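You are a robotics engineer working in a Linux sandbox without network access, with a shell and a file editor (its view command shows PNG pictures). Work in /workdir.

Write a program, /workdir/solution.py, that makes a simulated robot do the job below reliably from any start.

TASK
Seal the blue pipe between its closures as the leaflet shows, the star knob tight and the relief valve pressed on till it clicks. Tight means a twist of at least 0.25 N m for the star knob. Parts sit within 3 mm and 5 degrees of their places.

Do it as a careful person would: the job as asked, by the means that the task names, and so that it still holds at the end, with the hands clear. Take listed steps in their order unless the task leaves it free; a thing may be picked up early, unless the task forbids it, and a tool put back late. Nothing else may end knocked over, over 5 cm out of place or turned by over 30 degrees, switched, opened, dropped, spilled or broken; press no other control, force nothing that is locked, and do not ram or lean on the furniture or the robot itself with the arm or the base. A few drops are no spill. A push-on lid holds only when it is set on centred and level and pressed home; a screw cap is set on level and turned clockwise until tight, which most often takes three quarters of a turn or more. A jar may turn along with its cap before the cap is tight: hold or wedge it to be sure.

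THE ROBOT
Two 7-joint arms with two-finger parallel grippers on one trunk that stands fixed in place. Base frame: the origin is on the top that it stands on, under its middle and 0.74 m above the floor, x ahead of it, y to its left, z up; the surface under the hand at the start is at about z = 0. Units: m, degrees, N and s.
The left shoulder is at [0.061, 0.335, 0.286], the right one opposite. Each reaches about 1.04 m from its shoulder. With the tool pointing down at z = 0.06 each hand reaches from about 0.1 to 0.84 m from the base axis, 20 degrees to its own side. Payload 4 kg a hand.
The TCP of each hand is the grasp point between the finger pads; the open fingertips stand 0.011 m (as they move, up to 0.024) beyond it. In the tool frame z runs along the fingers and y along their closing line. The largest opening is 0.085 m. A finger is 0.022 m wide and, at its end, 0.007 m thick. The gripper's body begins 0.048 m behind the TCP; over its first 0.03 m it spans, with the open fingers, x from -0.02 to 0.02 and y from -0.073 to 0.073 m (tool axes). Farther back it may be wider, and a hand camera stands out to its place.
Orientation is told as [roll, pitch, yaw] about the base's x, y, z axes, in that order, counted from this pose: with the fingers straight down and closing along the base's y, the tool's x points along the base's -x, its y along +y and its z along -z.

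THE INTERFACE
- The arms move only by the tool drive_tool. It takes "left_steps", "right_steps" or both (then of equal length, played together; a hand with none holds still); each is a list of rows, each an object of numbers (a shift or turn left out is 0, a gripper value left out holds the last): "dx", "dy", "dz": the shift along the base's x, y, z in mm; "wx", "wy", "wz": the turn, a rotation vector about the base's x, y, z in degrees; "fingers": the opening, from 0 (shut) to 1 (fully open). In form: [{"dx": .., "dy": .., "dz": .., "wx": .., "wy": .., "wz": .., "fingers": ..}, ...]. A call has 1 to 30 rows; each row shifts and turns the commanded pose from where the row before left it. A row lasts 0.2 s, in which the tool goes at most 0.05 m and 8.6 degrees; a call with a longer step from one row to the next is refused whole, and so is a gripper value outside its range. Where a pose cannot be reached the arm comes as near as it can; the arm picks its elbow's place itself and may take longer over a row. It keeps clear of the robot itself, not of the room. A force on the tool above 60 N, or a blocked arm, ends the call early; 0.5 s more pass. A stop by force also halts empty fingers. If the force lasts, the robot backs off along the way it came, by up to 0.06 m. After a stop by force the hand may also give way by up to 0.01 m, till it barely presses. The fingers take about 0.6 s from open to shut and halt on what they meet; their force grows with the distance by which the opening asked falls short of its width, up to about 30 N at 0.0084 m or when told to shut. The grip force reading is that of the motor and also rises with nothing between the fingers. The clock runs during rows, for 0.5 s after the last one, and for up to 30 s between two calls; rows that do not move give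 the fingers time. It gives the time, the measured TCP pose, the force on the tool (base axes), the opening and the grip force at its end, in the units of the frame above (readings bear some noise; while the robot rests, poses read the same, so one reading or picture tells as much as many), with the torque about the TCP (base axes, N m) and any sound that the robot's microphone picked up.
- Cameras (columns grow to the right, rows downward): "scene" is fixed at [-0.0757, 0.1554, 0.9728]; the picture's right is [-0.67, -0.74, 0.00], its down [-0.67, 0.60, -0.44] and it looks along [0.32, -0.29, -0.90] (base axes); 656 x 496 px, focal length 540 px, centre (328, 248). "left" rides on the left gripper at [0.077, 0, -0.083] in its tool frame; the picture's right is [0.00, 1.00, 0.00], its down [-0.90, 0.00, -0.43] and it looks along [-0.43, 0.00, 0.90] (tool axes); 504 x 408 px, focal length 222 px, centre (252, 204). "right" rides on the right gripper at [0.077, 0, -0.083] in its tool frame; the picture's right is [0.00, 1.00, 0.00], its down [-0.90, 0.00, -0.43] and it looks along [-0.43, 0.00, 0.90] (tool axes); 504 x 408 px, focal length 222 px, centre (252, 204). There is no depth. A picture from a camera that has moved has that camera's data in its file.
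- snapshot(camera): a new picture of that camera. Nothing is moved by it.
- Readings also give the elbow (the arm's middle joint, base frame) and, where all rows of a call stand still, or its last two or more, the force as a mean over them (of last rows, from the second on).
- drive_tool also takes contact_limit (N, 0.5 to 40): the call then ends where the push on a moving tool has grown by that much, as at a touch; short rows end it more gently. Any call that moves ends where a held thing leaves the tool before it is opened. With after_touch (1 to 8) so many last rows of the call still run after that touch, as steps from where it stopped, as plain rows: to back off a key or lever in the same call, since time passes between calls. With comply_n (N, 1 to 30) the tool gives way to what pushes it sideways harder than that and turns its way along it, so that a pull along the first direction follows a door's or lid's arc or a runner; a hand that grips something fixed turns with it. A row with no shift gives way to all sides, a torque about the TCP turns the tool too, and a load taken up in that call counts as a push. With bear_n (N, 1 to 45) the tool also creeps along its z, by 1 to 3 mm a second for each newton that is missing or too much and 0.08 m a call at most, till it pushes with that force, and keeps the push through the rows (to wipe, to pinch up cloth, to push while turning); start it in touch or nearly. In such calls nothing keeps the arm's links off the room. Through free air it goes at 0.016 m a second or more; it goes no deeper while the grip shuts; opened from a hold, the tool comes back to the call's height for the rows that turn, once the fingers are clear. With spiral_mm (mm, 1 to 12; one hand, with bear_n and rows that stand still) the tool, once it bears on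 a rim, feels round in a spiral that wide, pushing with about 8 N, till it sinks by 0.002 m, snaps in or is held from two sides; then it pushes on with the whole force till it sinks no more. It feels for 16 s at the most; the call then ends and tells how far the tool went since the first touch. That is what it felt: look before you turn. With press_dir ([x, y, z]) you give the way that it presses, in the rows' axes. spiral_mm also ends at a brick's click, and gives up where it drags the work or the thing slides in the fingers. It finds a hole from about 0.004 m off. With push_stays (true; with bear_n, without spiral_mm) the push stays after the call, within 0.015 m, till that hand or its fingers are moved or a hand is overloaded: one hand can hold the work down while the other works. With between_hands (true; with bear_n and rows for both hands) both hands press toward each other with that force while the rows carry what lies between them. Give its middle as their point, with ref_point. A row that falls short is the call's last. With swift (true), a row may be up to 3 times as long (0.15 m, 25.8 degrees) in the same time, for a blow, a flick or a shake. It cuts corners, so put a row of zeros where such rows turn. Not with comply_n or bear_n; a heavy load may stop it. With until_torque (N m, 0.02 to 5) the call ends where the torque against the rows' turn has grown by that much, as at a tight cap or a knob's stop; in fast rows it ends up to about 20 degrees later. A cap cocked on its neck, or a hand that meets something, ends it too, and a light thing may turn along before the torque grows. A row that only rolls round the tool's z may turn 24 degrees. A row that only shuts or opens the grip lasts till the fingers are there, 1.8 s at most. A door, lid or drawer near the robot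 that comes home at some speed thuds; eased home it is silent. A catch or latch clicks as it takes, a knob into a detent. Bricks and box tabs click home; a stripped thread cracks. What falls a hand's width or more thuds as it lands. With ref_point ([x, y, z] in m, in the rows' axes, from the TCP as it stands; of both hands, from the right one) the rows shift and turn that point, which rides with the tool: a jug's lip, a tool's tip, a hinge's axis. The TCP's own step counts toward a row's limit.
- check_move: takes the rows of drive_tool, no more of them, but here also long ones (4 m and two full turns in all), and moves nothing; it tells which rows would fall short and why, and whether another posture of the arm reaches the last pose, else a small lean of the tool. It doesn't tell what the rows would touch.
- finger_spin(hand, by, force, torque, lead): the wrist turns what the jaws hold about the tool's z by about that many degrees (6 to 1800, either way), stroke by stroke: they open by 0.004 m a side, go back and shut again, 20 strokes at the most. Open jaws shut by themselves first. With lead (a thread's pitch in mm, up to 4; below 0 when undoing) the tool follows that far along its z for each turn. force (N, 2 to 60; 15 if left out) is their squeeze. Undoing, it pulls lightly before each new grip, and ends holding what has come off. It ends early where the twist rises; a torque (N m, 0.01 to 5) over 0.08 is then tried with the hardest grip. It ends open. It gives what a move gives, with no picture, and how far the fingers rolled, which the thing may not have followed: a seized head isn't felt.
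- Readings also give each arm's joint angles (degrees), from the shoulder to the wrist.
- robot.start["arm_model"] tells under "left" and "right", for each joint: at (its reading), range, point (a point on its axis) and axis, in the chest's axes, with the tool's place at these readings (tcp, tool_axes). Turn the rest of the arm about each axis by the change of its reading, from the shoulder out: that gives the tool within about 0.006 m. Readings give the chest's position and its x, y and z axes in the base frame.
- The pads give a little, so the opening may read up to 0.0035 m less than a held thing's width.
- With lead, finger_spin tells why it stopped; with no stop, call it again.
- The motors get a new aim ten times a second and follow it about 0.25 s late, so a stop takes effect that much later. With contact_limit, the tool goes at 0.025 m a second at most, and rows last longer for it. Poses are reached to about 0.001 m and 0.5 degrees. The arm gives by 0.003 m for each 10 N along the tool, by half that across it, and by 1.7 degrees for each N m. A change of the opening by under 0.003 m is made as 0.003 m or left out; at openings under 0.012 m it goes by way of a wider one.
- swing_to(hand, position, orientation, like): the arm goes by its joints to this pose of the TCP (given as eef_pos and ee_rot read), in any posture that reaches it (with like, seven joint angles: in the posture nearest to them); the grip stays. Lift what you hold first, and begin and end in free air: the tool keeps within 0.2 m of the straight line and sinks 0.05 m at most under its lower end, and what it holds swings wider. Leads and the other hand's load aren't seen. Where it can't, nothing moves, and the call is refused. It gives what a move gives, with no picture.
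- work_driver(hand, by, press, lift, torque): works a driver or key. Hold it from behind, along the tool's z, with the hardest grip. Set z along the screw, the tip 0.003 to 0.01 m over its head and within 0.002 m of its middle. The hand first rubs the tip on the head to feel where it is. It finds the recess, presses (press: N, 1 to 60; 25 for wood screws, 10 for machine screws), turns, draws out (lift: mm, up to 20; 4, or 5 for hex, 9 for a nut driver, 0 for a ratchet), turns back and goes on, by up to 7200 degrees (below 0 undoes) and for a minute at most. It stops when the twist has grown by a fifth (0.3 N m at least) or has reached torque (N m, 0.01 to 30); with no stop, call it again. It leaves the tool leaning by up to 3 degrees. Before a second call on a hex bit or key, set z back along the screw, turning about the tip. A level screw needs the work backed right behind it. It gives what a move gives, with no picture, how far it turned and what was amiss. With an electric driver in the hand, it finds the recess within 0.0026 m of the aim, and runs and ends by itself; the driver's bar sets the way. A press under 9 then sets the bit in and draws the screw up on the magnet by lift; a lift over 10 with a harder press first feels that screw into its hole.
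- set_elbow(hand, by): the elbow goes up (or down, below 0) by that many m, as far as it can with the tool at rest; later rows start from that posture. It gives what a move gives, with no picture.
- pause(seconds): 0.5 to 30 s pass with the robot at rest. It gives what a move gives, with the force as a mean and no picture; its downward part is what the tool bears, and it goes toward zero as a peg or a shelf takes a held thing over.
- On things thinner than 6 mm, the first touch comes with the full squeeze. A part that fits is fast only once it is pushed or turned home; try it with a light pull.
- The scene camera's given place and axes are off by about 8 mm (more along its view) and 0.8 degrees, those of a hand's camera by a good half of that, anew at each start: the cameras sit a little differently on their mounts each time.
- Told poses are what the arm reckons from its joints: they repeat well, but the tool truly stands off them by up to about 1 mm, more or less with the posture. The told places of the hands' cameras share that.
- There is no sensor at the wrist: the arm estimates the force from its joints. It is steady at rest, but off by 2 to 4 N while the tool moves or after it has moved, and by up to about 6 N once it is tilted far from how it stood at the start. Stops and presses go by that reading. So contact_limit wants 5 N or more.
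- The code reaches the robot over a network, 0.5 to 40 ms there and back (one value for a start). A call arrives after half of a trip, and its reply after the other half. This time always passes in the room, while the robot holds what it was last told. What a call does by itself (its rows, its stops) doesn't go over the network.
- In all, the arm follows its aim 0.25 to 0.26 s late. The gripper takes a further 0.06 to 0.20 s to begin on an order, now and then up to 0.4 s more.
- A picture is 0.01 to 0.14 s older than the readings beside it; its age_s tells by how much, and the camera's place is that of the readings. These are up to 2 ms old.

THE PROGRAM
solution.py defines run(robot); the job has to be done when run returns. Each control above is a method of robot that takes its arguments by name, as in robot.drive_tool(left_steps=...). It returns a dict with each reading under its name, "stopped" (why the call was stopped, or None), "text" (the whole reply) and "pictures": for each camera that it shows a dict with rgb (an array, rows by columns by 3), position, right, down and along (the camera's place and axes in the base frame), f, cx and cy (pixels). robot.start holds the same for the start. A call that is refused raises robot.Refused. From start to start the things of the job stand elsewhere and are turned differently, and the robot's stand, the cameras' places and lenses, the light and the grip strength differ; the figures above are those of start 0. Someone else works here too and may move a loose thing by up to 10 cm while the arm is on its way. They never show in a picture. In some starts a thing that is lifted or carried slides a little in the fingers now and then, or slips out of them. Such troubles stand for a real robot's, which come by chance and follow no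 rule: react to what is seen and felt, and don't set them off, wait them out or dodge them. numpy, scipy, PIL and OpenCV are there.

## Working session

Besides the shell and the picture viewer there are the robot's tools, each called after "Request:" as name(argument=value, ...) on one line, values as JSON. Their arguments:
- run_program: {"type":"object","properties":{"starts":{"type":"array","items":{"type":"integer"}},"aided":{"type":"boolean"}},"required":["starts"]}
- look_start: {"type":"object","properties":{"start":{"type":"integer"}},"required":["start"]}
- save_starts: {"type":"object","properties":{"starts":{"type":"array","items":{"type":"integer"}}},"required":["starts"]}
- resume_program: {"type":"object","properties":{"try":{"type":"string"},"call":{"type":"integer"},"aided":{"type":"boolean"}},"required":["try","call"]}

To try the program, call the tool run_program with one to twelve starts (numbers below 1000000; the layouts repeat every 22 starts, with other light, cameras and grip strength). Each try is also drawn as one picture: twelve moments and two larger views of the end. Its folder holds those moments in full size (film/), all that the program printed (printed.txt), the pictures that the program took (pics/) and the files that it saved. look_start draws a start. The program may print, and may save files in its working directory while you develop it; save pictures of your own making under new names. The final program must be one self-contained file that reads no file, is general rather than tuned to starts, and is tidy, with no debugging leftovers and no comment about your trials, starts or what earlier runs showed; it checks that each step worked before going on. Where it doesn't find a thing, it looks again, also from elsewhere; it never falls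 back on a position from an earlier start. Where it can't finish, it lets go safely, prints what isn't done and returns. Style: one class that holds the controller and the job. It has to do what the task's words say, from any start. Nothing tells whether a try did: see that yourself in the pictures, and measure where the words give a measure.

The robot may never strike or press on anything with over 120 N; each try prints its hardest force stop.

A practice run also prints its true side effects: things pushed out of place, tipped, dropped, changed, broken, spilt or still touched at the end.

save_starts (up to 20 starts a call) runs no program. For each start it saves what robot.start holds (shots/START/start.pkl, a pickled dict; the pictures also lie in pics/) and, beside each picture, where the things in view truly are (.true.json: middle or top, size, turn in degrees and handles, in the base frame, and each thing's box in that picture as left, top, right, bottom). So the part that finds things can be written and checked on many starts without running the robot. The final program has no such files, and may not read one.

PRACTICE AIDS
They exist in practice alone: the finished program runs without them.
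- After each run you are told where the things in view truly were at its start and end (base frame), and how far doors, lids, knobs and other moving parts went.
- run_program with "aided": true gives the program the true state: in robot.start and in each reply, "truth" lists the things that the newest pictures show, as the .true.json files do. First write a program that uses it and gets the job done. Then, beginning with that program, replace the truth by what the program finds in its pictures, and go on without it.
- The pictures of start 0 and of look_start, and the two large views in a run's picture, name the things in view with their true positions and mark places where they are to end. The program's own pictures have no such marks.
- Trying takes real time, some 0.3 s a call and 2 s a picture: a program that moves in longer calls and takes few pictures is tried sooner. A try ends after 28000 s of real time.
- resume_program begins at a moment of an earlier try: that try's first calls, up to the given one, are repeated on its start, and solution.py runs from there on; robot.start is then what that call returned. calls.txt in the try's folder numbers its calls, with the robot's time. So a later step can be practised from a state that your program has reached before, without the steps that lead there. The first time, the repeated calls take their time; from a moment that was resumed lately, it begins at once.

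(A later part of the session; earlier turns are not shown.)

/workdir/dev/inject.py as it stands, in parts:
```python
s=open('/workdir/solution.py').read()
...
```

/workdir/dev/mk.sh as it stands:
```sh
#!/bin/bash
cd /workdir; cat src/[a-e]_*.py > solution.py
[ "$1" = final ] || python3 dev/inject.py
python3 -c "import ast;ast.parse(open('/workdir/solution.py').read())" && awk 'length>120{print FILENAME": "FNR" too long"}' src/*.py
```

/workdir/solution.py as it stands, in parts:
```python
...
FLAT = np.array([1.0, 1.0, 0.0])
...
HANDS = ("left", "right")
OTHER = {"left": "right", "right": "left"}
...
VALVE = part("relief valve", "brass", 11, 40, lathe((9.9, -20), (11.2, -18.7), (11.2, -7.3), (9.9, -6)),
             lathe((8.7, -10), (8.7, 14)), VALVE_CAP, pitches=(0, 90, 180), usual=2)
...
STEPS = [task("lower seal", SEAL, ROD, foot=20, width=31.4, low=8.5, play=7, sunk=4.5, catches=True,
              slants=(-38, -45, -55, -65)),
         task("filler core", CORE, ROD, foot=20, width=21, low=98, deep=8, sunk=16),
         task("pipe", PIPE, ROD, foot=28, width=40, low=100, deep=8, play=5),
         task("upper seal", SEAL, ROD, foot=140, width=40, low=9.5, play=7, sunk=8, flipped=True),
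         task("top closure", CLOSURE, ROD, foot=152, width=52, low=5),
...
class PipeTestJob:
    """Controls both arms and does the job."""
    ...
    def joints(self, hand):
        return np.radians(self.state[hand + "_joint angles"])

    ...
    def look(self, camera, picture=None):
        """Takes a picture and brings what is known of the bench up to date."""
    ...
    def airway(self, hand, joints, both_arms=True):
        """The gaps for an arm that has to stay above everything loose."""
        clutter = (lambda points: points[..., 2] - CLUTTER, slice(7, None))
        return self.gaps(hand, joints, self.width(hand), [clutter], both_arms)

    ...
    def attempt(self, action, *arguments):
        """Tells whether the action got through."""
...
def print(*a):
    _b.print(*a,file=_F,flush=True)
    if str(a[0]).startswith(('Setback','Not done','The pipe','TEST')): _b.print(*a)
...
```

Request:
run_program(starts=[117])

```text
start 117: the program ran to its end; ended at 634 s after 270 calls; force stops 0; side effects: none; picture: runs/056_start117/film.png
truly, at the start (base frame, m): bottom closure middle [0.157, -0.199, 0.094], turned -91.0 degrees; filler core middle [0.191, 0.059, 0.065], turned -129.0 degrees; test pipe middle [0.174, -0.045, 0.06], turned 45.0 degrees; pipe seal middle [0.008, -0.227, 0.008], turned -100.0 degrees; top closure middle [0.059, -0.438, 0.01], turned -87.0 degrees; star knob middle [0.269, -0.273, 0.012], turned -147.0 degrees; relief valve middle [0.198, -0.394, 0.011], turned -70.0 degrees; reagent bottle middle [0.54, -0.59, 0.078], turned -105.0 degrees; leaflet middle [0.464, -0.266, 0.133], turned -102.0 degrees; retain box middle [0.54, -0.77, 0.038], turned -93.0 degrees
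truly, at the end (base frame, m): bottom closure middle [0.157, -0.199, 0.094], turned -91.0 degrees; pipe seal middle [0.157, -0.177, 0.028], turned 78.0 degrees; test pipe middle [0.158, -0.177, 0.088], turned 30.0 degrees; top closure middle [0.158, -0.177, 0.162], turned 17.0 degrees; star knob middle [0.158, -0.177, 0.183], turned 174.0 degrees; relief valve middle [0.157, -0.257, 0.048], turned -15.0 degrees; leaflet middle [0.464, -0.266, 0.133], turned -102.0 degrees; reagent bottle middle [0.54, -0.59, 0.078], turned -105.0 degrees; core peg middle [0.191, 0.059, 0.016], turned -129.0 degrees
Setback: the seal is not where it was
Setback: something is in the way of the left hand
The pipe is sealed, the star knob is tight and the relief valve is on.
```

```bash
cd /workdir; cat dev/z_trunk.py; echo ------; cat dev/z_probe.py; echo -----; cat dev/inject.py; echo ----; cat src/c_see.py; grep -n "no way" -B3 runs/049_start1/debug.txt | cut -c1-260 | head -60
```

```text
# ---- test: parts are shoved to the trunk and then have to be fetched
def _tr(name): return [(np.round(1000*np.array(x['centre'])).tolist(),x.get('tilt')) for x in _LOG[-1]['truth'] or [] if x['name']==_NAMES[name]]
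_old_strokes=PipeTestJob.helpful_strokes
_wrap('plan_nudge',lambda s,r,*a:r and print('TEST stroke',r.stroke.presses,1000*r.stroke.effect,'tilt %.0f'%angle_between(r.rotation[:,2],-UP)))
def _one(s,st,target,rng):
    s.survey([st.kind]); t=[t for t in s.believed(st.kind) if t.turn[2]@st.turn[2]>-0.5][0]
    for a in rng.permutation([-70,-50,-30,0,30,50,70]):
        spot=target+.08*turned(heading(target)+a)[:,0]
        if s.room(spot[None],t).min()<.04: continue
        goal=on_spot(st.kind,spot,st.turn); p=s.plan(st,t,goal,SLANTS)
        if p: break
    else: print('TEST no spot',st.name); return
    s.take(st,p); s.put_down(st,goal); s.survey([st.kind])
    t=min(s.believed(st.kind),key=lambda t:np.linalg.norm(t.centre-spot))
    def strokes(s,thing):
        d=(target-thing.centre)*FLAT; way=unit(d); c=thing.kind.corners@thing.turn.T
        yield pushing(((c@way).min()-.016)*way+(.005-thing.centre[2])*UP,d+.006*way,.006,0)
    PipeTestJob.helpful_strokes=strokes
    try: s.nudge(t)
    finally: PipeTestJob.helpful_strokes=_old_strokes
    s.nudged_from=[]; print('TEST shoved',st.name,1000*target,_tr(st.kind.name))
    for k in range(6):
        def fetch():
            s.survey([st.kind]); t=min(s.believed(st.kind),key=lambda t:np.linalg.norm(t.centre-target))
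            print('TEST at',1000*t.centre,_tr(st.kind.name))
            if np.linalg.norm(t.centre[:2])>.15: return
            s.relay(st,t); raise Setback('again')
        if s.attempt(fetch): print('TEST freed',st.name,k); return
        if s.held: s.attempt(s.recover,st)
    print('TEST STUCK',st.name)
def _assemble(s,step):
    rng=np.random.default_rng(int(1e4*abs(s.robot.start['left_eef_pos'][0])))
    for k in (3,4,5):
        r=STEPS[k].kind.radius; a=rng.uniform(-60,60)
        if not s.attempt(_one,s,STEPS[k],(.058+r)*turned(a)[:,0],rng): s.attempt(s.recover,STEPS[k],True)
    s.survey([VALVE])
    for t in s.believed(VALVE):
        if lies(t.turn):
            print('TEST valve',1000*t.centre); s.attempt(s.nudge,t); s.survey([VALVE]); print('TEST rolled',_tr('relief valve'))
    raise SystemExit
PipeTestJob.assemble=_assemble
_run2=_run
def _run(robot):
    try: _run2(robot)
    except SystemExit: pass
------


# ---- test: how near the trunk does check_move let the hand come
def _assemble(s,step):
    hand='right'
    for yaw,tilt in ((180,0),(90,0),(0,35),(0,60)):
        R=pointing(yaw,tilt); P=np.array([.2,-.02,.27])
        J,_=s.postures(s.arms[hand],P[None],R[None])
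        if not len(J): print('PROBE none',yaw,tilt); continue
        J=J[np.argmax(s.airway(hand,J,False).min(1))]
        s.clear_way(hand,J[None],.085); s.grip(hand,0); s.travel(hand,J)
        for x,y in [(x,0) for x in (.13,.115,.1,.09,.08,.07,.05)]+[(.03,y) for y in (-.1,-.085,-.07,-.06,-.05,-.03)]:
            d=np.array([x,y,0])-s.position(hand)*FLAT; dz=.03-s.position(hand)[2]
            rows=[dict(dx=1000*d[0],dy=1000*d[1])]+[dict(dz=1000*dz/12)]*12
            try: r=s.robot.check_move(**{hand+'_steps':rows}); t=r['text']
            except s.robot.Refused as e: t='REFUSED '+str(e)
            j=s.track(s.arms[hand],s.joints(hand)[None],d)[0][0,-1]; path=s.track(s.arms[hand],j[None],dz*UP)[0][0]
            c,rad=s.balls(hand,path,0)
            old=min((from_segment(c,a,b)-rad-r0).min() for a,b,r0 in TRUNK)
            O=Bag(centre=0,turn=np.eye(3))
            new=min((wedge(O,[(1,0,0,.073),(-1,0,0,.11),(0,1,0,.027),(0,-1,0,.027),(0,0,1,.107),(0,0,-1,-.083)])(c)-rad).min(),(drum(0*UP,UP,.05,.08)(c)-rad).min(),(from_segment(c,*TRUNK[2][:2])-rad-.03).min())
            print('PROBE',yaw,tilt,x,y,'old %.0f new %.0f'%(1000*old,1000*new),t[:330].replace('\n',' '))
    raise SystemExit
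PipeTestJob.assemble=_assemble
_run2=_run
def _run(robot):
    try: _run2(robot)
    except SystemExit: pass
-----
s=open('/workdir/solution.py').read()
def after(a,b):
    global s
    assert s.count(a)==1,a
    s=s.replace(a,a+b)
after('''        best = max(guesses, key=lambda guess: guess.quality * guess.shown ** 0.5, default=None)
''','''        view.guesses, view.plate = guesses, best if best and best.quality * best.shown ** 0.5 > 0.36 else None
''')
after('''        centre, turn = (found.centre - found.turn @ pivot - tcp) @ tool, tool.T @ found.turn
''','''        view.held, view.tries, view.hold = found, tries, Bag(centre=centre, turn=turn, old=Bag(**vars(held)))
''')
open('/workdir/solution.py','w').write(s+open('/workdir/dev/z_debug.py').read())
----

    # Seeing

    def calibrate(self, hand, view):
        """Finds the hand camera's pose in the tool frame from where the open jaws show in its pictures."""
        tool, mount = self.rotation(hand), self.mounts[hand]
        told = Bag(**{**vars(view), "origin": (view.origin - self.position(hand)) @ tool, "axes": view.axes @ tool})
        if not mount.pictures:
            mount.origin, mount.axes = told.origin, told.axes
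        if self.width(hand) < FULL_OPENING - 0.001 or len(mount.pictures) > 7:
            return
        mount.pictures.append(view.rgb)
        told.rgb = np.mean(mount.pictures, 0)
        points, normals = (x[::2] for x in outline(told, OPEN_JAWS, np.zeros(3), np.eye(3)))
        shifts = block(*[np.arange(-14, 14.1, 1.4)] * 3)
        pixels = project(told, shifts[:, None] + points)
        dark = cv2.GaussianBlur(likeness(told.rgb, "dark"), (0, 0), 1.2)
        drops = (sample(dark, pixels - 1.5 * normals) - sample(dark, pixels + 1.5 * normals)).clip(0, 1).sum(1)
        starts = [shifts[number] for number in np.argsort(-drops)[:5]]
        jaws = max((fit(told, [OPEN_JAWS], start, np.eye(3), [0.01] * 6, reaches=(5, 3, 2, 2))
                    for start in starts), key=lambda found: found.quality * found.shown)
        mount.origin, mount.axes = (told.origin - jaws.centre) @ jaws.turn, told.axes @ jaws.turn

    def develop(self, camera, picture):
        """A picture with its corrected camera, its colours and the places where the robot stands in the way."""
        view = Bag(origin=np.array(picture["position"]), focal=picture["f"], rgb=balanced(picture["rgb"]), doubt=0.02,
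                   axes=np.array([picture["right"], picture["down"], picture["along"]]),
                   middle=np.array([picture["cx"], picture["cy"]]) - 0.5)
        view.like = {colour: likeness(view.rgb, colour) for colour in BLOB_LEVELS}
        view.cover = np.full(view.rgb.shape[:2], np.inf, np.float32)
        if camera in HANDS:
            self.calibrate(camera, view)
            tcp, tool, mount = self.position(camera), self.rotation(camera), self.mounts[camera]
            view.origin, view.axes, view.doubt = tcp + tool @ mount.origin, mount.axes @ tool.T, 0.004
            cover(view, [tcp + piece @ tool.T for piece in hand_pieces(self.width(camera))], 0)
        balls = [(np.add(start, share * np.subtract(end, start)), radius)
                 for start, end, radius in TRUNK for share in np.linspace(0, 1, 16)]
        for hand, arm in self.arms.items():
            centres, radii = self.balls(hand, self.joints(hand)[None], self.width(hand))
            balls += list(zip(centres[0], radii))[:14 if hand == camera else None]
            balls += [(arm.shoulder * (1, 1, share), 0.05) for share in np.linspace(0, 1, 8)]
        cover(view, [np.maximum(centre + radius * BALL, (-9, -9, 0)) for centre, radius in balls])
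        return view

    def look(self, camera, picture=None):
        """Takes a picture and brings what is known of the bench up to date."""
        view = self.develop(camera, picture or self.robot.snapshot(camera=camera)["pictures"][camera])
        self.notice_leaflet(view)
        if self.leaflet:
            cover(view, [self.leaflet.centre + LEAFLET_SHEET @ self.leaflet.turn.T])
            self.notice_wall(view)
        if self.held and self.held.hand == camera:
            self.notice_held(view)
        self.notice_plate(view)
        view.known_plate, view.known_parts, view.fallen = self.plate, self.loose, self.fallen
        self.notice_parts(view)
        if self.wall and self.wall.views == WALL_VIEWS:
            self.notice_strip(view)
        return view

    def notice_leaflet(self, view):
        """Finds the leaflet's stand, which the arms have to keep clear of, by the pattern of its drawings."""
        if self.leaflet and self.leaflet.error < 0.006:
            return
        found = match(view, LEAFLET_MARKS, self.random)
        if found.score > 4:
            found.error = uncertainty(view, found.centre) + 0.03 / found.score
            if not self.leaflet or found.error < self.leaflet.error:
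                self.leaflet = found

    def notice_wall(self, view):
        """Gathers evidence for the line behind the leaflet where the bench top meets the wall's dark rail."""
        if not self.wall:
            yaws, depths = (x.ravel() for x in np.meshgrid(np.arange(-25, 25.1, 1), np.arange(0.18, 0.42, 0.006)))
            turns = self.leaflet.turn @ turned(yaws)
            self.wall = Bag(turns=turns, feet=self.leaflet.centre + depths[:, None] * turns[:, :, 1], views=0,
                            scores=-10 * depths - np.abs(yaws) / 10, bare_to=-np.ones(len(STRIP_STOPS)))
        wall = self.wall
        if wall.views < WALL_VIEWS:
            line = wall.feet[:, None] + np.linspace(-0.9, 0.9, 91)[:, None] * wall.turns[:, None, :, 0]
            for gap in (0.008, 0.022):
                bench, rail = (line + side * gap * wall.turns[:, None, :, 1] for side in (-1, 1))
                rises = np.diff([sample(view.like["black"], project(view, x)) for x in (bench, rail)], axis=0)[0]
                wall.scores += ((rises - 0.5).clip(0, 1) * visible(view, bench) * visible(view, rail)).sum(1)
            wall.centre, wall.turn = wall.feet[wall.scores.argmax()], wall.turns[wall.scores.argmax()]
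            wall.views += 1

    def notice_strip(self, view):
        """Notes how far toward the wall the strip shows nothing but the bench top and loose parts."""
        spots = self.wall.centre + STRIP_ROWS @ self.wall.turn.T
        bare = visible(view, spots) & (likeness(sample(view.rgb, project(view, spots)), "dark") < 0.7)
        for thing in self.loose:
            bare |= bulk(thing)(spots) < 0.02
        reached = np.where(bare.cumprod(1), STRIP_ROWS[..., 1], -1).max(1) - view.doubt
        self.wall.bare_to = np.maximum(self.wall.bare_to, minimum_filter1d(reached, 9, mode="constant", cval=-1))

    def rig_pieces(self):
        """Convex pieces of the rod and of the parts that are already in their places."""
        pieces = [self.plate.centre + lathe((5, 20), (5, 187), x=1000 * ROD.x, sides=8) @ self.plate.turn.T]
        for step in self.seated:
            place = self.place(step)
            pieces.append(place.centre + 1.04 * step.kind.corners @ place.turn.T)
        return pieces

    def notice_plate(self, view):
        """Follows the base plate by its edges, holes, nipple and rod, or finds it anew by its marks."""
        stacked = max([PLATE_TOP] + [step.foot + step.kind.length for step in self.seated if step.post is ROD])
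        rod = body(None, lathe((4, min(1000 * stacked + 6, 183)), (4, 184), (3, 187), x=1000 * ROD.x))
        bodies, guesses = PLATE_BODIES + [NIPPLE_BODY, rod], []
        if self.plate:
            cover(view, self.rig_pieces())
            if np.linalg.norm(view.origin - self.on_post(ROD, ROD.top)) < 0.08:  # Too near to be found in the picture.
                bodies.remove(rod)
            guesses.append(fit(view, bodies, self.plate.centre, self.plate.turn, [0.005, 0.005, 0, 0, 0, 0.05]))
        marked = None if guesses and guesses[0].quality > 0.45 else match(view, PLATE_MARKS, self.random)
        if marked and marked.score > 1.4:
            found = fit(view, bodies, marked.centre, marked.turn, [0.01, 0.01, 0, 0, 0, 0.1])
            well_known = self.plate and self.plate.error < 0.005
            if not well_known or found.quality > 0.5 and np.linalg.norm(found.centre - self.plate.centre) < 0.15:
                guesses.append(found)
        best = max(guesses, key=lambda guess: guess.quality * guess.shown ** 0.5, default=None)
        if best and best.quality * best.shown ** 0.5 > 0.36:
            best.error = uncertainty(view, best.centre) / best.shown
            if best.quality < 0.55 and not (self.plate and best is guesses[0]):
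                best.error += 0.005
            if self.supersedes(best, self.plate):
                self.plate = averaged(best, self.plate)

    @staticmethod
    def supersedes(new, old):
        """Whether a new sighting is about as exact as the old one, or shows that the thing was moved."""
        if not old or new.error < max(1.3 * old.error, 0.002):
            return True
        return np.linalg.norm(new.centre - old.centre) > 2 * new.error

    def on_bench(self, point, fallen=False):
        """Whether a loose part can be there. Only one that fell can be on the base plate."""
        if min(np.linalg.norm((point - arm.shoulder) * FLAT) for arm in self.arms.values()) > 0.85:
            return False
        if self.wall and not 0.02 < self.depth(point) < 0.95:
            return False
        if on_plate(self.plate, point):
            return fallen and np.linalg.norm(point - self.on_post(NIPPLE, point[2])) > 0.015
        return True

    def missing(self, kind):
        """How many parts of this kind must still be somewhere on the bench."""
        return kind.count - sum(step.kind is kind for step in self.seated) - bool(self.held and self.held.kind is kind)

    def notice_parts(self, view):
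        """Recognises the coloured patches, and follows or forgets the parts that no patch accounts for."""
        found, free = [], ~np.isfinite(view.cover)
        for colour in BLOB_LEVELS:
            kinds = [kind for kind in PARTS if kind.colour == colour and self.missing(kind)]
            for blob in blobs(view, colour, free) if kinds else ():
                middle = centroid(blob).tolist()
                if not any(cv2.pointPolygonTest(thing.blob, middle, False) > 0 for thing in found
                           if thing.kind.colour == colour or thing.kind is PIPE):
                    thing = recognise(view, blob, kinds)
                    if thing and thing.credit > 0.5 and self.on_bench(thing.centre, thing.kind in self.fallen):
                        thing.blob = blob
                        found.append(thing)
        cover(view, [thing.centre + thing.kind.corners @ thing.turn.T for thing in found if thing.kind.alike])
        kept = []
        for old in self.loose:
            new = next((thing for thing in found if same_spot(old, thing)), None)
            if not new:
                new = measure(view, old)
                new.lead = old.lead
                if new.credit < (0.28 if old.kind in self.fallen and new.shown > 0.9 else 0.4):
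                    if new.quality > 0.3 or new.shown < 0.7 or new.error > max(2 * old.error, 0.008):
                        kept.append(old)
                    continue
                found.append(new)
            if not self.supersedes(new, old):
                found = [old if thing is new else thing for thing in found]
        self.loose = []
        for thing in sorted(found + kept, key=lambda thing: 10 * thing.error - thing.credit):
            thing.in_sight = thing in found
            if self.missing(thing.kind) and not any(same_spot(thing, other) for other in self.loose):
                self.loose.append(thing)

    def believed(self, kind):
        """The most credible sightings of a kind of part, no more than there can be."""
        return [thing for thing in self.loose if thing.kind is kind][:self.missing(kind)]
129-    148.4 r swing_to dev3 -> [242.1 255.5 385.4] [-29.6, 4.0, -141.4] F [2.3, -3.9, 0.3] w 85.3 0.0 
130-    151.6 r swing_to dev1 -> [209.3 300.1 334.1] [-32.4, 25.9, -106.7] F [1.6, -3.0, 0.8] w 85.3 0.2 
131-    154.8 r swing_to dev0 -> [189.2 333.8 285.7] [-13.4, 48.3, -68.4] F [1.8, -3.9, 1.6] w 85.3 0.0 
132:Setback: it found no way there; nothing moved
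--
142-    165.6 r drive 1x{'fingers': 1.0}  -> [383.4  -4.7 371.6] [0.1, 0.2, -56.8] F [0.3, 2.6, 0.6] w 85.3 0.0 
143-    167.8 r swing_to dev3 -> [273.2 188.9 306.6] [-0.2, 25.4, -47.1] F [0.7, -0.2, 0.6] w 85.3 0.1 
144-    169.2 r swing_to dev2 -> [214.7 271.2 285.9] [0.1, 36.1, -46.5] F [2.7, -3.5, -1.5] w 85.3 0.0 
145:Setback: it found no way there; nothing moved
--
159-    186.2 r swing_to dev3 -> [345.8 438.1 371.4] [58.8, 49.4, -21.0] F [3.1, -5.8, -1.1] w 85.3 0.1 
160-    187.9 r swing_to dev0 -> [239.3 409.8 319.2] [32.1, 52.3, -30.2] F [3.0, -4.3, 1.2] w 85.3 0.0 
161-    189.0 r swing_to dev0 -> [196.3 380.5 291.6] [15.2, 50.5, -39.7] F [2.3, -2.5, -0.2] w 85.3 0.1 
162:Setback: it found no way there; nothing moved
--
177-    218.0 r swing_to dev1 -> [522.7 214.4 433.1] [-25.2, 46.8, 173.4] F [1.3, -2.9, -0.7] w 85.3 0.0 
178-    221.0 r swing_to dev11 -> [453.1 407.5 492.9] [-5.2, 76.8, -122.7] F [2.1, -2.7, -2.0] w 85.3 0.1 
179-    224.5 r swing_to dev0 -> [176.1 361.1 280.2] [3.1, 47.6, -50.1] F [1.4, -3.6, -0.1] w 85.3 0.1 
180:Setback: it found no way there; nothing moved
```

```bash
cd /workdir; cat > dev/z_117.py <<'EOF'


# ---- test: only the valve is left; refusals are logged
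_old_call2=PipeTestJob.call
def _call2(s,control,**k):
    try: return _old_call2(s,control,**k)
    except s.robot.Refused as e:
        if control=='swing_to':
            h=k['hand']; g=np.radians(k['like'])
            print('REFUSED',h,1000*np.array(k['position']),np.array(k['orientation']),'like',np.array(k['like']),'now',np.degrees(s.joints(h)),'gaps goal',1000*s.airway(h,g[None])[0],'gaps now',1000*s.airway(h,s.joints(h)[None])[0],'other',np.degrees(s.joints(OTHER[h])),str(e))
        raise
PipeTestJob.call=_call2
def _job(s):
    s.seated=list(STEPS[:6])
    for camera in ("scene", *HANDS): s.look(camera)
    s.attempt(s.survey,[VALVE])
    s.landmarks = np.vstack([s.feet, *(t.centre*FLAT for t in s.loose if t.error<.005),[.19,.06,0],[.27,-.27,0],[.06,-.44,0]])
    while s.failures<8:
        if s.attempt(s.assemble,STEPS[6]): print('TEST done'); return
        s.failures+=1; s.attempt(s.recover,STEPS[6])
    print('TEST failed')
PipeTestJob.run=_job
EOF
dev/mk.sh; cat dev/z_117.py >> solution.py; sed -n 195,232p runs/055_start117/calls.txt
```

```text
195 519.1 s finger_spin
196 536.1 s finger_spin
197 547.8 s finger_spin
198 547.8 s snapshot
199 549.0 s drive_tool
200 552.0 s swing_to
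201 552.9 s drive_tool
202 557.8 s swing_to
203 562.6 s swing_to
204 562.6 s snapshot
205 564.3 s drive_tool
206 564.3 s snapshot
207 565.6 s drive_tool
208 566.8 s drive_tool
209 566.8 s snapshot
210 569.8 s drive_tool
211 569.8 s snapshot
212 570.7 s drive_tool
213 571.8 s drive_tool
214 574.7 s drive_tool
215 574.7 s snapshot
216 576.2 s swing_to
217 576.2 s snapshot
218 578.3 s drive_tool
219 582.7 s swing_to
220 587.2 s swing_to
221 587.2 s snapshot
222 589.0 s drive_tool
223 589.0 s snapshot
224 593.6 s drive_tool
225 594.5 s drive_tool
226 596.4 s drive_tool
227 597.1 s drive_tool
228 599.8 s drive_tool
229 601.1 s drive_tool
230 601.8 s drive_tool
231 602.5 s drive_tool
232 603.2 s drive_tool
```

Request:
resume_program(try="055_start117", call=263, aided=true)

```text
start 117: the program ran to its end; ended at 834 s after 115 calls; force stops 0; side effects: none; picture: runs/057_start117/film.png
truly, at the start (base frame, m): bottom closure middle [0.157, -0.199, 0.094], turned -91.0 degrees; filler core middle [0.191, 0.059, 0.065], turned -129.0 degrees; test pipe middle [0.174, -0.045, 0.06], turned 45.0 degrees; pipe seal middle [0.008, -0.227, 0.008], turned -100.0 degrees; top closure middle [0.059, -0.438, 0.01], turned -87.0 degrees; star knob middle [0.269, -0.273, 0.012], turned -147.0 degrees; relief valve middle [0.198, -0.394, 0.011], turned -70.0 degrees; reagent bottle middle [0.54, -0.59, 0.078], turned -105.0 degrees; leaflet middle [0.464, -0.266, 0.133], turned -102.0 degrees; retain box middle [0.54, -0.77, 0.038], turned -93.0 degrees
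truly, at the end (base frame, m): bottom closure middle [0.158, -0.199, 0.094], turned -91.0 degrees; test pipe middle [0.158, -0.177, 0.088], turned 30.0 degrees; top closure middle [0.158, -0.177, 0.162], turned 18.0 degrees; star knob middle [0.158, -0.177, 0.183], turned 175.0 degrees; relief valve middle [0.138, -0.418, 0.011], turned -53.0 degrees; leaflet middle [0.464, -0.266, 0.133], turned -102.0 degrees; core peg middle [0.191, 0.059, 0.016], turned -129.0 degrees
Setback: it found no way there; nothing moved
Setback: it found no way there; nothing moved
Setback: it found no way there; nothing moved
Setback: it found no way there; nothing moved
Setback: it found no way there; nothing moved
Setback: it found no way there; nothing moved
Setback: it found no way there; nothing moved
Setback: it found no way there; nothing moved
TEST failed
```

```bash
cd /workdir; grep -v "^         " runs/057_start117/debug.txt | cut -c1-520 | head -90
```

```text
   LOOK 1 scene 0.3s noplate [(0.2, 0.55)]
   LOOK 2 left 0.2s noplate []
   LOOK 3 right 0.3s plate q0.63 s0.96 u3.2 [ 158.2 -197.4] yaw-90.6 e[ 0.2  1.6 -0.5]
STEP relief valve 652.0
  PLAN relief valve [ 133.5 -412.    11.2] right cost 5.02 pick 2.10 drop 0.97 tilt 52 slant 38 [-145.    61.3  -27.6  137.1    4.9   33.9  147.4]
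    653.7 r drive 1x{'fingers': 1.0}  -> [ 145.3 -432.6  260.7] [0.2, -35.0, 123.0] F [-0.1, -0.1, -1.6] w 85.3 0.1 
    656.8 r swing_to dev3 -> [ 116.2 -426.2  267.2] [-30.9, -21.7, 146.9] F [-0.1, -0.1, -2.1] w 85.3 0.2 
REFUSED right [ 101.6 -416.7  277.6] [-37.1   5.8 156.6] like [-106.3   -0.    -3.4  125.7  -10.9   90.4   84.9] now [-55.9   4.9  26.1 123.   -7.4  89.5  46. ] gaps goal [ 34.2 302.5 426.2 349.3 319.1 256.7 180.1 643.8   4.8   7.4 286.1] gaps now [ 27.2 246.3 392.4 356.2 326.4 266.6 221.7 660.8  35.9  39.6 292.8] other [44.5 20.  -0.7 70.   0.2 90.  85.8] it found no way there; nothing moved
    658.5 r swing_to dev10 -> [ 107.4 -421.   273. ] [-36.7, -8.0, 152.6] F [1.6, -0.2, -1.9] w 85.3 0.0 
REFUSED right [ 101.6 -416.7  277.6] [-37.1   5.8 156.6] like [-106.3   -0.    -3.4  125.7  -10.9   90.4   84.9] now [-72.7   2.2  19.9 124.6  -9.2  90.1  65.8] gaps goal [ 34.2 302.5 426.2 349.3 319.1 256.7 180.1 643.8   4.8   7.4 286.1] gaps now [ 29.6 273.8 408.9 353.4 323.6 262.3 199.5 651.8  18.9  22.  292.4] other [44.5 20.  -0.7 70.   0.2 90.  85.8] it found no way there; nothing moved
    660.1 r swing_to dev19 -> [ 104.3 -419.2  275.3] [-37.3, -1.2, 154.5] F [1.7, -2.8, -1.1] w 85.3 0.0 
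REFUSED right [ 101.6 -416.7  277.6] [-37.1   5.8 156.6] like [-106.3   -0.    -3.4  125.7  -10.9   90.4   84.9] now [-75.3   0.6  22.4 125.5 -10.   90.1  75.1] gaps goal [ 34.2 302.5 426.2 349.3 319.1 256.7 180.1 643.8   4.8   7.4 286.1] gaps now [ 32.  287.7 417.2 352.1 322.2 260.4 188.6 648.7  12.4  15.4 290.1] other [44.5 20.  -0.7 70.   0.2 90.  85.8] it found no way there; nothing moved
Setback: it found no way there; nothing moved
   LOOK 4 scene 0.2s noplate [(0.34, 0.07)]
STEP relief valve 660.1
    663.4 r swing_to dev6 -> [ 116.7 -449.1  284.4] [-24.0, 23.4, -149.8] F [-1.4, -0.2, 0.8] w 85.3 0.1 
    666.3 r swing_to dev1 -> [ 138.6 -472.1  293.4] [-0.3, 30.0, -91.2] F [-1.3, 0.4, 0.2] w 85.3 0.0 
   LOOK 5 right 0.3s plate q0.78 s0.87 u2.8 [ 157.8 -198.3] yaw-90.7 e[-0.2  0.7 -0.5]
  PLAN relief valve [ 133.7 -412.6   11.2] right cost 6.05 pick 2.57 drop 1.23 tilt 52 slant 38 [-102.6   59.7   28.4  138.6  132.5  -55.6   35. ]
    667.3 r drive 1x{'fingers': 1.0}  -> [ 138.5 -472.   293.4] [-0.3, 30.0, -91.2] F [-1.3, 0.5, 0.3] w 85.3 0.0 
    670.6 r swing_to dev3 -> [ -42.4 -639.4  263.3] [-5.9, -17.3, -138.2] F [-0.7, 0.5, -1.4] w 85.3 0.0 
    673.5 r swing_to dev2 -> [-168.2 -738.2  344.1] [37.3, -33.4, 178.1] F [0.0, -0.2, -2.8] w 85.3 0.1 
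    678.5 r swing_to dev4 -> [ -47.4 -695.8  405.3] [64.3, 29.2, 178.2] F [0.3, 0.6, -1.4] w 85.3 0.1 
    681.3 r swing_to dev1 -> [ 118.  -508.7  262.5] [18.1, 44.2, -153.3] F [0.0, -2.5, -0.5] w 85.3 0.1 
REFUSED right [ 113.1 -425.7  260.6] [   0.    52.  -147.6] like [-85.2  13.1  46.3 132.2 161.  -91.5  -3.4] now [-91.7   5.4  44.5 133.5 147.3 -83.7  -7.3] gaps goal [ 41.3 274.8 419.  359.9 331.2 272.1 269.5 649.1 -10.5  -7.5 312.4] gaps now [ 32.5 270.9 417.5 354.5 325.1 263.7 215.4 707.3  47.4  50.8 301.9] other [44.5 20.  -0.7 70.   0.2 90.  85.8] it found no way there; nothing moved
Setback: it found no way there; nothing moved
   LOOK 6 scene 0.1s noplate [(0.3, 0.09)]
STEP relief valve 681.3
    684.6 l swing_to dev1 -> [ 231.7 -328.1  274.6] [0.2, 44.9, 41.3] F [0.2, 1.9, 2.1] w 58.3 0.0 
   LOOK 7 left 0.1s noplate [(0.49, 0.29)]
  PLAN relief valve [ 127.7 -416.2   11.2] right cost 5.96 pick 3.00 drop 0.84 tilt 45 slant 45 [-143.5   56.5  -29.8  141.2    8.3   28.   141.4]
    687.9 l swing_to dev2 -> [383.7   5.  371.7] [0.0, 0.2, 40.8] F [1.2, 1.1, 1.5] w 58.3 0.1 
    688.6 r drive 1x{'fingers': 1.0}  -> [ 117.9 -508.8  262.6] [18.2, 44.2, -153.2] F [0.0, -2.6, -0.4] w 85.3 0.1 
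    690.3 r swing_to dev2 -> [ 148.3 -526.2  269.2] [30.8, 37.9, -136.0] F [-1.8, -0.7, -0.9] w 85.3 0.2 
    693.4 r swing_to dev6 -> [  13.7 -780.   367.6] [48.1, -32.8, -138.2] F [-0.9, 0.5, -2.0] w 85.3 0.1 
    696.4 r swing_to dev3 -> [-126.6 -800.9  512.3] [5.9, -72.2, -124.9] F [0.0, -0.3, -3.9] w 85.3 0.0 
    698.9 r swing_to dev6 -> [-315.4 -698.6  504.1] [-23.3, -57.5, -130.3] F [0.2, -0.5, -1.3] w 85.3 0.1 
    701.5 r swing_to dev6 -> [-332.9 -568.8  436.6] [-25.6, -22.0, -143.8] F [-0.6, -1.2, -1.8] w 85.3 0.1 
REFUSED right [ 109.7 -428.2  261.9] [  -0.    45.  -146.4] like [-172.    10.7  -56.6  129.3  -14.3   83.9  152.9] now [-151.1    8.5  -26.3   83.7   35.7   78.5  152.4] gaps goal [ 42.5 277.  375.8 346.1 316.4 252.1 153.7 651.4  -8.6  -4.6 302.2] gaps now [200.1 369.9 439.4 348.9 319.5 255.9 178.3 765.3 323.9 168.6 303.9] other [46.2 20.   2.1 69.9 -0.9 90.1 95.1] it found no way there; nothing moved
    703.4 r swing_to dev5 -> [-114.3 -522.9  278.8] [-10.2, 11.5, -144.8] F [-1.8, -1.1, 0.1] w 85.3 0.1 
REFUSED right [ 109.7 -428.2  261.9] [  -0.    45.  -146.4] like [-172.    10.7  -56.6  129.3  -14.3   83.9  152.9] now [-160.1    9.2  -39.7  106.5   10.5   81.3  153.3] gaps goal [ 42.5 277.  375.8 346.1 316.4 252.1 153.7 651.4  -8.6  -4.6 302.1] gaps now [ 53.  370.4 440.  347.8 318.2 254.4 168.7 740.5 150.8 118.7 303. ] other [46.2 20.   2.1 70.  -0.9 90.1 95.1] it found no way there; nothing moved
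    704.8 r swing_to dev4 -> [   3.2 -477.2  253.9] [-4.6, 28.1, -145.3] F [-1.7, -2.3, 0.3] w 85.3 0.1 
REFUSED right [ 109.7 -428.2  261.9] [  -0.    45.  -146.4] like [-172.    10.7  -56.6  129.3  -14.3   83.9  152.9] now [-164.3    9.1  -46.   118.1   -2.2   82.7  153.7] gaps goal [ 42.5 277.  375.8 346.1 316.4 252.1 153.7 651.4  -8.6  -4.6 302.2] gaps now [ 31.7 351.1 439.8 347.2 317.6 253.7 164.2 704.6  66.2  61.6 301.7] other [46.2 20.   2.1 69.9 -0.9 90.1 95.1] it found no way there; nothing moved
Setback: it found no way there; nothing moved
   LOOK 8 scene 0.1s noplate [(0.31, 0.1)]
STEP relief valve 704.8
    706.5 r swing_to dev2 -> [  43.7 -516.3  269. ] [0.0, 45.1, -132.4] F [-2.7, -0.8, 0.5] w 85.3 0.1 
   LOOK 9 right 0.3s plate q0.80 s0.42 u7.1 [ 157.4 -197.8] yaw-90.9 e[-0.6  1.2 -0.5]
  PLAN relief valve [ 132.9 -412.5   11.2] right cost 7.69 pick 4.85 drop 1.28 tilt 52 slant 38 [-145.2   61.3  -27.6  137.     4.9   34.   147.4]
    707.5 r drive 1x{'fingers': 1.0}  -> [  43.5 -516.1  268.9] [0.0, 45.1, -132.5] F [-2.2, -0.5, 0.4] w 85.3 0.1 
REFUSED right [ 112.4 -425.6  260.6] [  -0.    52.  -147.4] like [-165.4   17.6  -49.8  129.7  -14.3   83.4  151.6] now [-152.3   28.4  -51.9  108.    -2.8   92.   144.6] gaps goal [ 41.3 275.4 374.  346.4 317.9 252.8 163.1 649.  -10.4  -6.3 315.6] gaps now [ 49.3 316.1 420.5 349.3 322.6 258.7 223.3 745.9  91.   92.4 329.1] other [46.2 20.   2.1 69.9 -0.9 90.1 95.1] it found no way there; nothing moved
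    708.7 r swing_to dev1 -> [  74.1 -466.3  264.9] [0.6, 48.5, -138.6] F [-1.6, -1.2, -0.2] w 85.3 0.0 
REFUSED right [ 112.4 -425.6  260.6] [  -0.    52.  -147.4] like [-165.4   17.6  -49.8  129.7  -14.3   83.4  151.6] now [-159.6   23.1  -51.9  119.    -8.4   87.5  147.8] gaps goal [ 41.3 275.4 374.  346.4 317.9 252.8 163.1 649.  -10.4  -6.3 315.6] gaps now [ 45.2 299.3 400.9 347.3 319.8 254.8 186.  691.9  32.3  38.4 322.1] other [46.2 20.   2.1 69.9 -0.9 90.1 95.1] it found no way there; nothing moved
Setback: it found no way there; nothing moved
   LOOK 10 scene 0.2s noplate [(0.33, 0.1)]
STEP relief valve 708.7
    712.8 r swing_to dev3 -> [ 100.1 -563.9  265.4] [-31.5, 27.4, 159.9] F [-1.4, -1.2, 0.3] w 85.3 0.1 
    716.6 r swing_to dev4 -> [ 153.8 -656.   290.1] [-37.8, 2.3, 113.3] F [-1.3, 0.9, -0.8] w 85.3 0.0 
    720.0 r swing_to dev5 -> [ 146.2 -570.   253. ] [0.0, -14.9, 97.0] F [-1.2, -2.3, -1.2] w 85.3 0.0 
   LOOK 11 right 0.3s plate q0.54 s0.88 u5.2 [ 157.6 -196.3] yaw-90.9 e[-0.4  2.7 -0.5]
  PLAN relief valve [ 132.9 -412.1   11.2] right cost 8.99 pick 5.18 drop 1.48 tilt 52 slant 38 [-102.    59.6   28.5  138.3  133.   -55.7   34.7]
    721.1 r drive 1x{'fingers': 1.0}  -> [ 146.2 -570.   253. ] [0.0, -14.9, 97.0] F [-1.1, -2.3, -1.2] w 85.3 0.0 
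    723.3 r swing_to dev5 -> [  77.8 -730.3  265. ] [6.6, 10.6, 99.9] F [-1.2, -0.5, -1.6] w 85.3 0.0 
    727.1 r swing_to dev1 -> [ 216.5 -866.1  312.6] [45.1, 31.1, 176.2] F [-0.4, -0.9, -0.9] w 85.3 0.1 
    730.9 r swing_to dev2 -> [ 338.2 -503.5  265.4] [34.2, 40.8, -112.7] F [0.4, -2.1, -0.8] w 85.3 0.0 
    732.8 r swing_to dev0 -> [ 235.5 -383.8  280.2] [13.6, 56.4, -114.5] F [0.7, -1.7, -0.9] w 85.3 0.0 
REFUSED right [ 112.5 -425.5  260.6] [   0.    52.  -146.6] like [-84.7  13.3  46.2 131.9 161.1 -91.6  -3.1] now [-67.7   9.3  24.3 135.5 145.5 -88.9 -10.4] gaps goal [ 41.3 274.9 373.5 360.1 331.4 272.4 271.5 649.   -9.8  -6.9 313.7] gaps now [ 55.  181.4 252.2 358.5 329.1 270.1 250.8 631.   36.9  37.2 303. ] other [46.2 20.   2.1 70.  -0.9 90.1 95.1] it found no way there; nothing moved
    734.0 r swing_to dev2 -> [ 176.1 -419.2  266.9] [7.2, 54.1, -130.3] F [0.7, 0.2, -0.6] w 85.3 0.1 
REFUSED right [ 112.5 -425.5  260.6] [   0.    52.  -146.6] like [-84.7  13.3  46.2 131.9 161.1 -91.6  -3.1] now [-78.2  11.2  32.8 133.7 153.4 -89.9  -7.2] gaps goal [ 41.3 274.9 373.5 360.1 331.4 272.4 271.5 649.   -9.8  -6.9 313.7] gaps now [ 44.2 221.4 307.4 359.2 330.1 271.1 260.4 651.5  10.   10.6 308.5] other [46.2 20.   2.1 70.  -0.9 90.1 95.1] it found no way there; nothing moved
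Setback: it found no way there; nothing moved
   LOOK 12 scene 0.1s noplate [(0.29, 0.1)]
STEP relief valve 734.0
    735.5 r swing_to dev1 -> [ 210.5 -460.3  266.7] [18.1, 52.5, -126.6] F [0.2, -0.8, -0.1] w 85.3 0.1 
    737.6 r swing_to dev2 -> [ 270.6 -657.6  278.5] [37.7, 39.1, -137.1] F [-0.9, 0.8, -0.1] w 85.3 0.0 
    742.0 r swing_to dev3 -> [  52.3 -915.2  405.6] [53.3, 30.4, 152.2] F [0.8, 0.5, -2.1] w 85.3 0.1 
    746.5 r swing_to dev4 -> [ 142.9 -631.9  369.4] [0.0, -0.1, 97.7] F [-1.3, -2.4, -0.7] w 85.3 0.0 
    750.3 l swing_to dev1 -> [351.3 -70.  341.7] [-0.1, 3.7, 94.5] F [1.1, 2.0, 0.9] w 58.3 0.1 
    754.0 l swing_to dev0 -> [ 302.8 -139.9  312.1] [6.3, 4.2, 149.0] F [-0.3, 2.4, 0.6] w 58.3 0.1 
    757.8 l swing_to dev1 -> [ 240.5 -201.6  283.1] [10.0, -5.4, -157.1] F [0.3, 2.2, 1.9] w 58.3 0.1 
    761.6 l swing_to dev2 -> [ 166.2 -251.8  256. ] [0.0, -14.7, -101.9] F [1.5, 1.8, 1.2] w 58.3 0.1 
   LOOK 13 left 0.1s plate q0.70 s0.54 u2.6 [ 160.3 -193.8] yaw-90.9 e[ 2.3  5.2 -0.5]
  PLAN relief valve [ 135.9 -404.6   11.2] none None
    765.3 l swing_to dev0 -> [288.3 -67.5 371.5] [0.0, -0.3, -89.4] F [1.4, 1.3, 0.5] w 58.3 0.0 
    766.8 r drive 1x{'fingers': 0.0}  -> [ 142.8 -632.1  369.4] [0.0, -0.1, 97.7] F [-1.3, -2.6, -0.7] w 0.0 30.9 
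    771.2 r swing_to dev3 -> [ 158.8 -432.3  291.1] [0.3, -35.1, 153.0] F [-0.4, -2.6, -2.1] w 0.0 30.6 
   LOOK 14 right 0.1s plate q0.70 s0.87 u3.1 [ 156.6 -197.8] yaw-90.5 e[-1.4  1.2 -0.5]
    773.0 r drive 5x{'dx': -0.64, 'dy': -1.51, 'dz': -27.01, 'wx': 0.03, 'wy': -0.04}  -> [ 155.8 -439.8  155.9] [-0.3, -35.0, 153.3] F [-1.1, -0.8, -0.6] w 0.0 30.3 
   LOOK 15 right 0.0s plate q0.62 s0.82 u4.2 [ 156.3 -198.6] yaw-90.1 e[-1.7  0.4 -0.5]
    777.5 r drive 4x{'dx': 0.07, 'dy': -0.16, 'dz': -24.96, 'wx': -0.05, 'wy': 0.03, 'wz': 0.01} {'contact_limit': 8} -> [ 155.9 -440.3   55.9] [-0.3, -35.0, 153.3] F [-1.3, -1.4, -0.9] w 0.0 30.5 
    778.4 r drive 2x{'dx': -8.94, 'dy': 13.74, 'dz': 0.08, 'wx': -0.11, 'wy': 0.06, 'wz': 0.03}  -> [ 138.5 -412.8   56.5] [0.4, -34.9, 152.9] F [-0.8, -2.2, -1.3] w 0.0 30.0 
```

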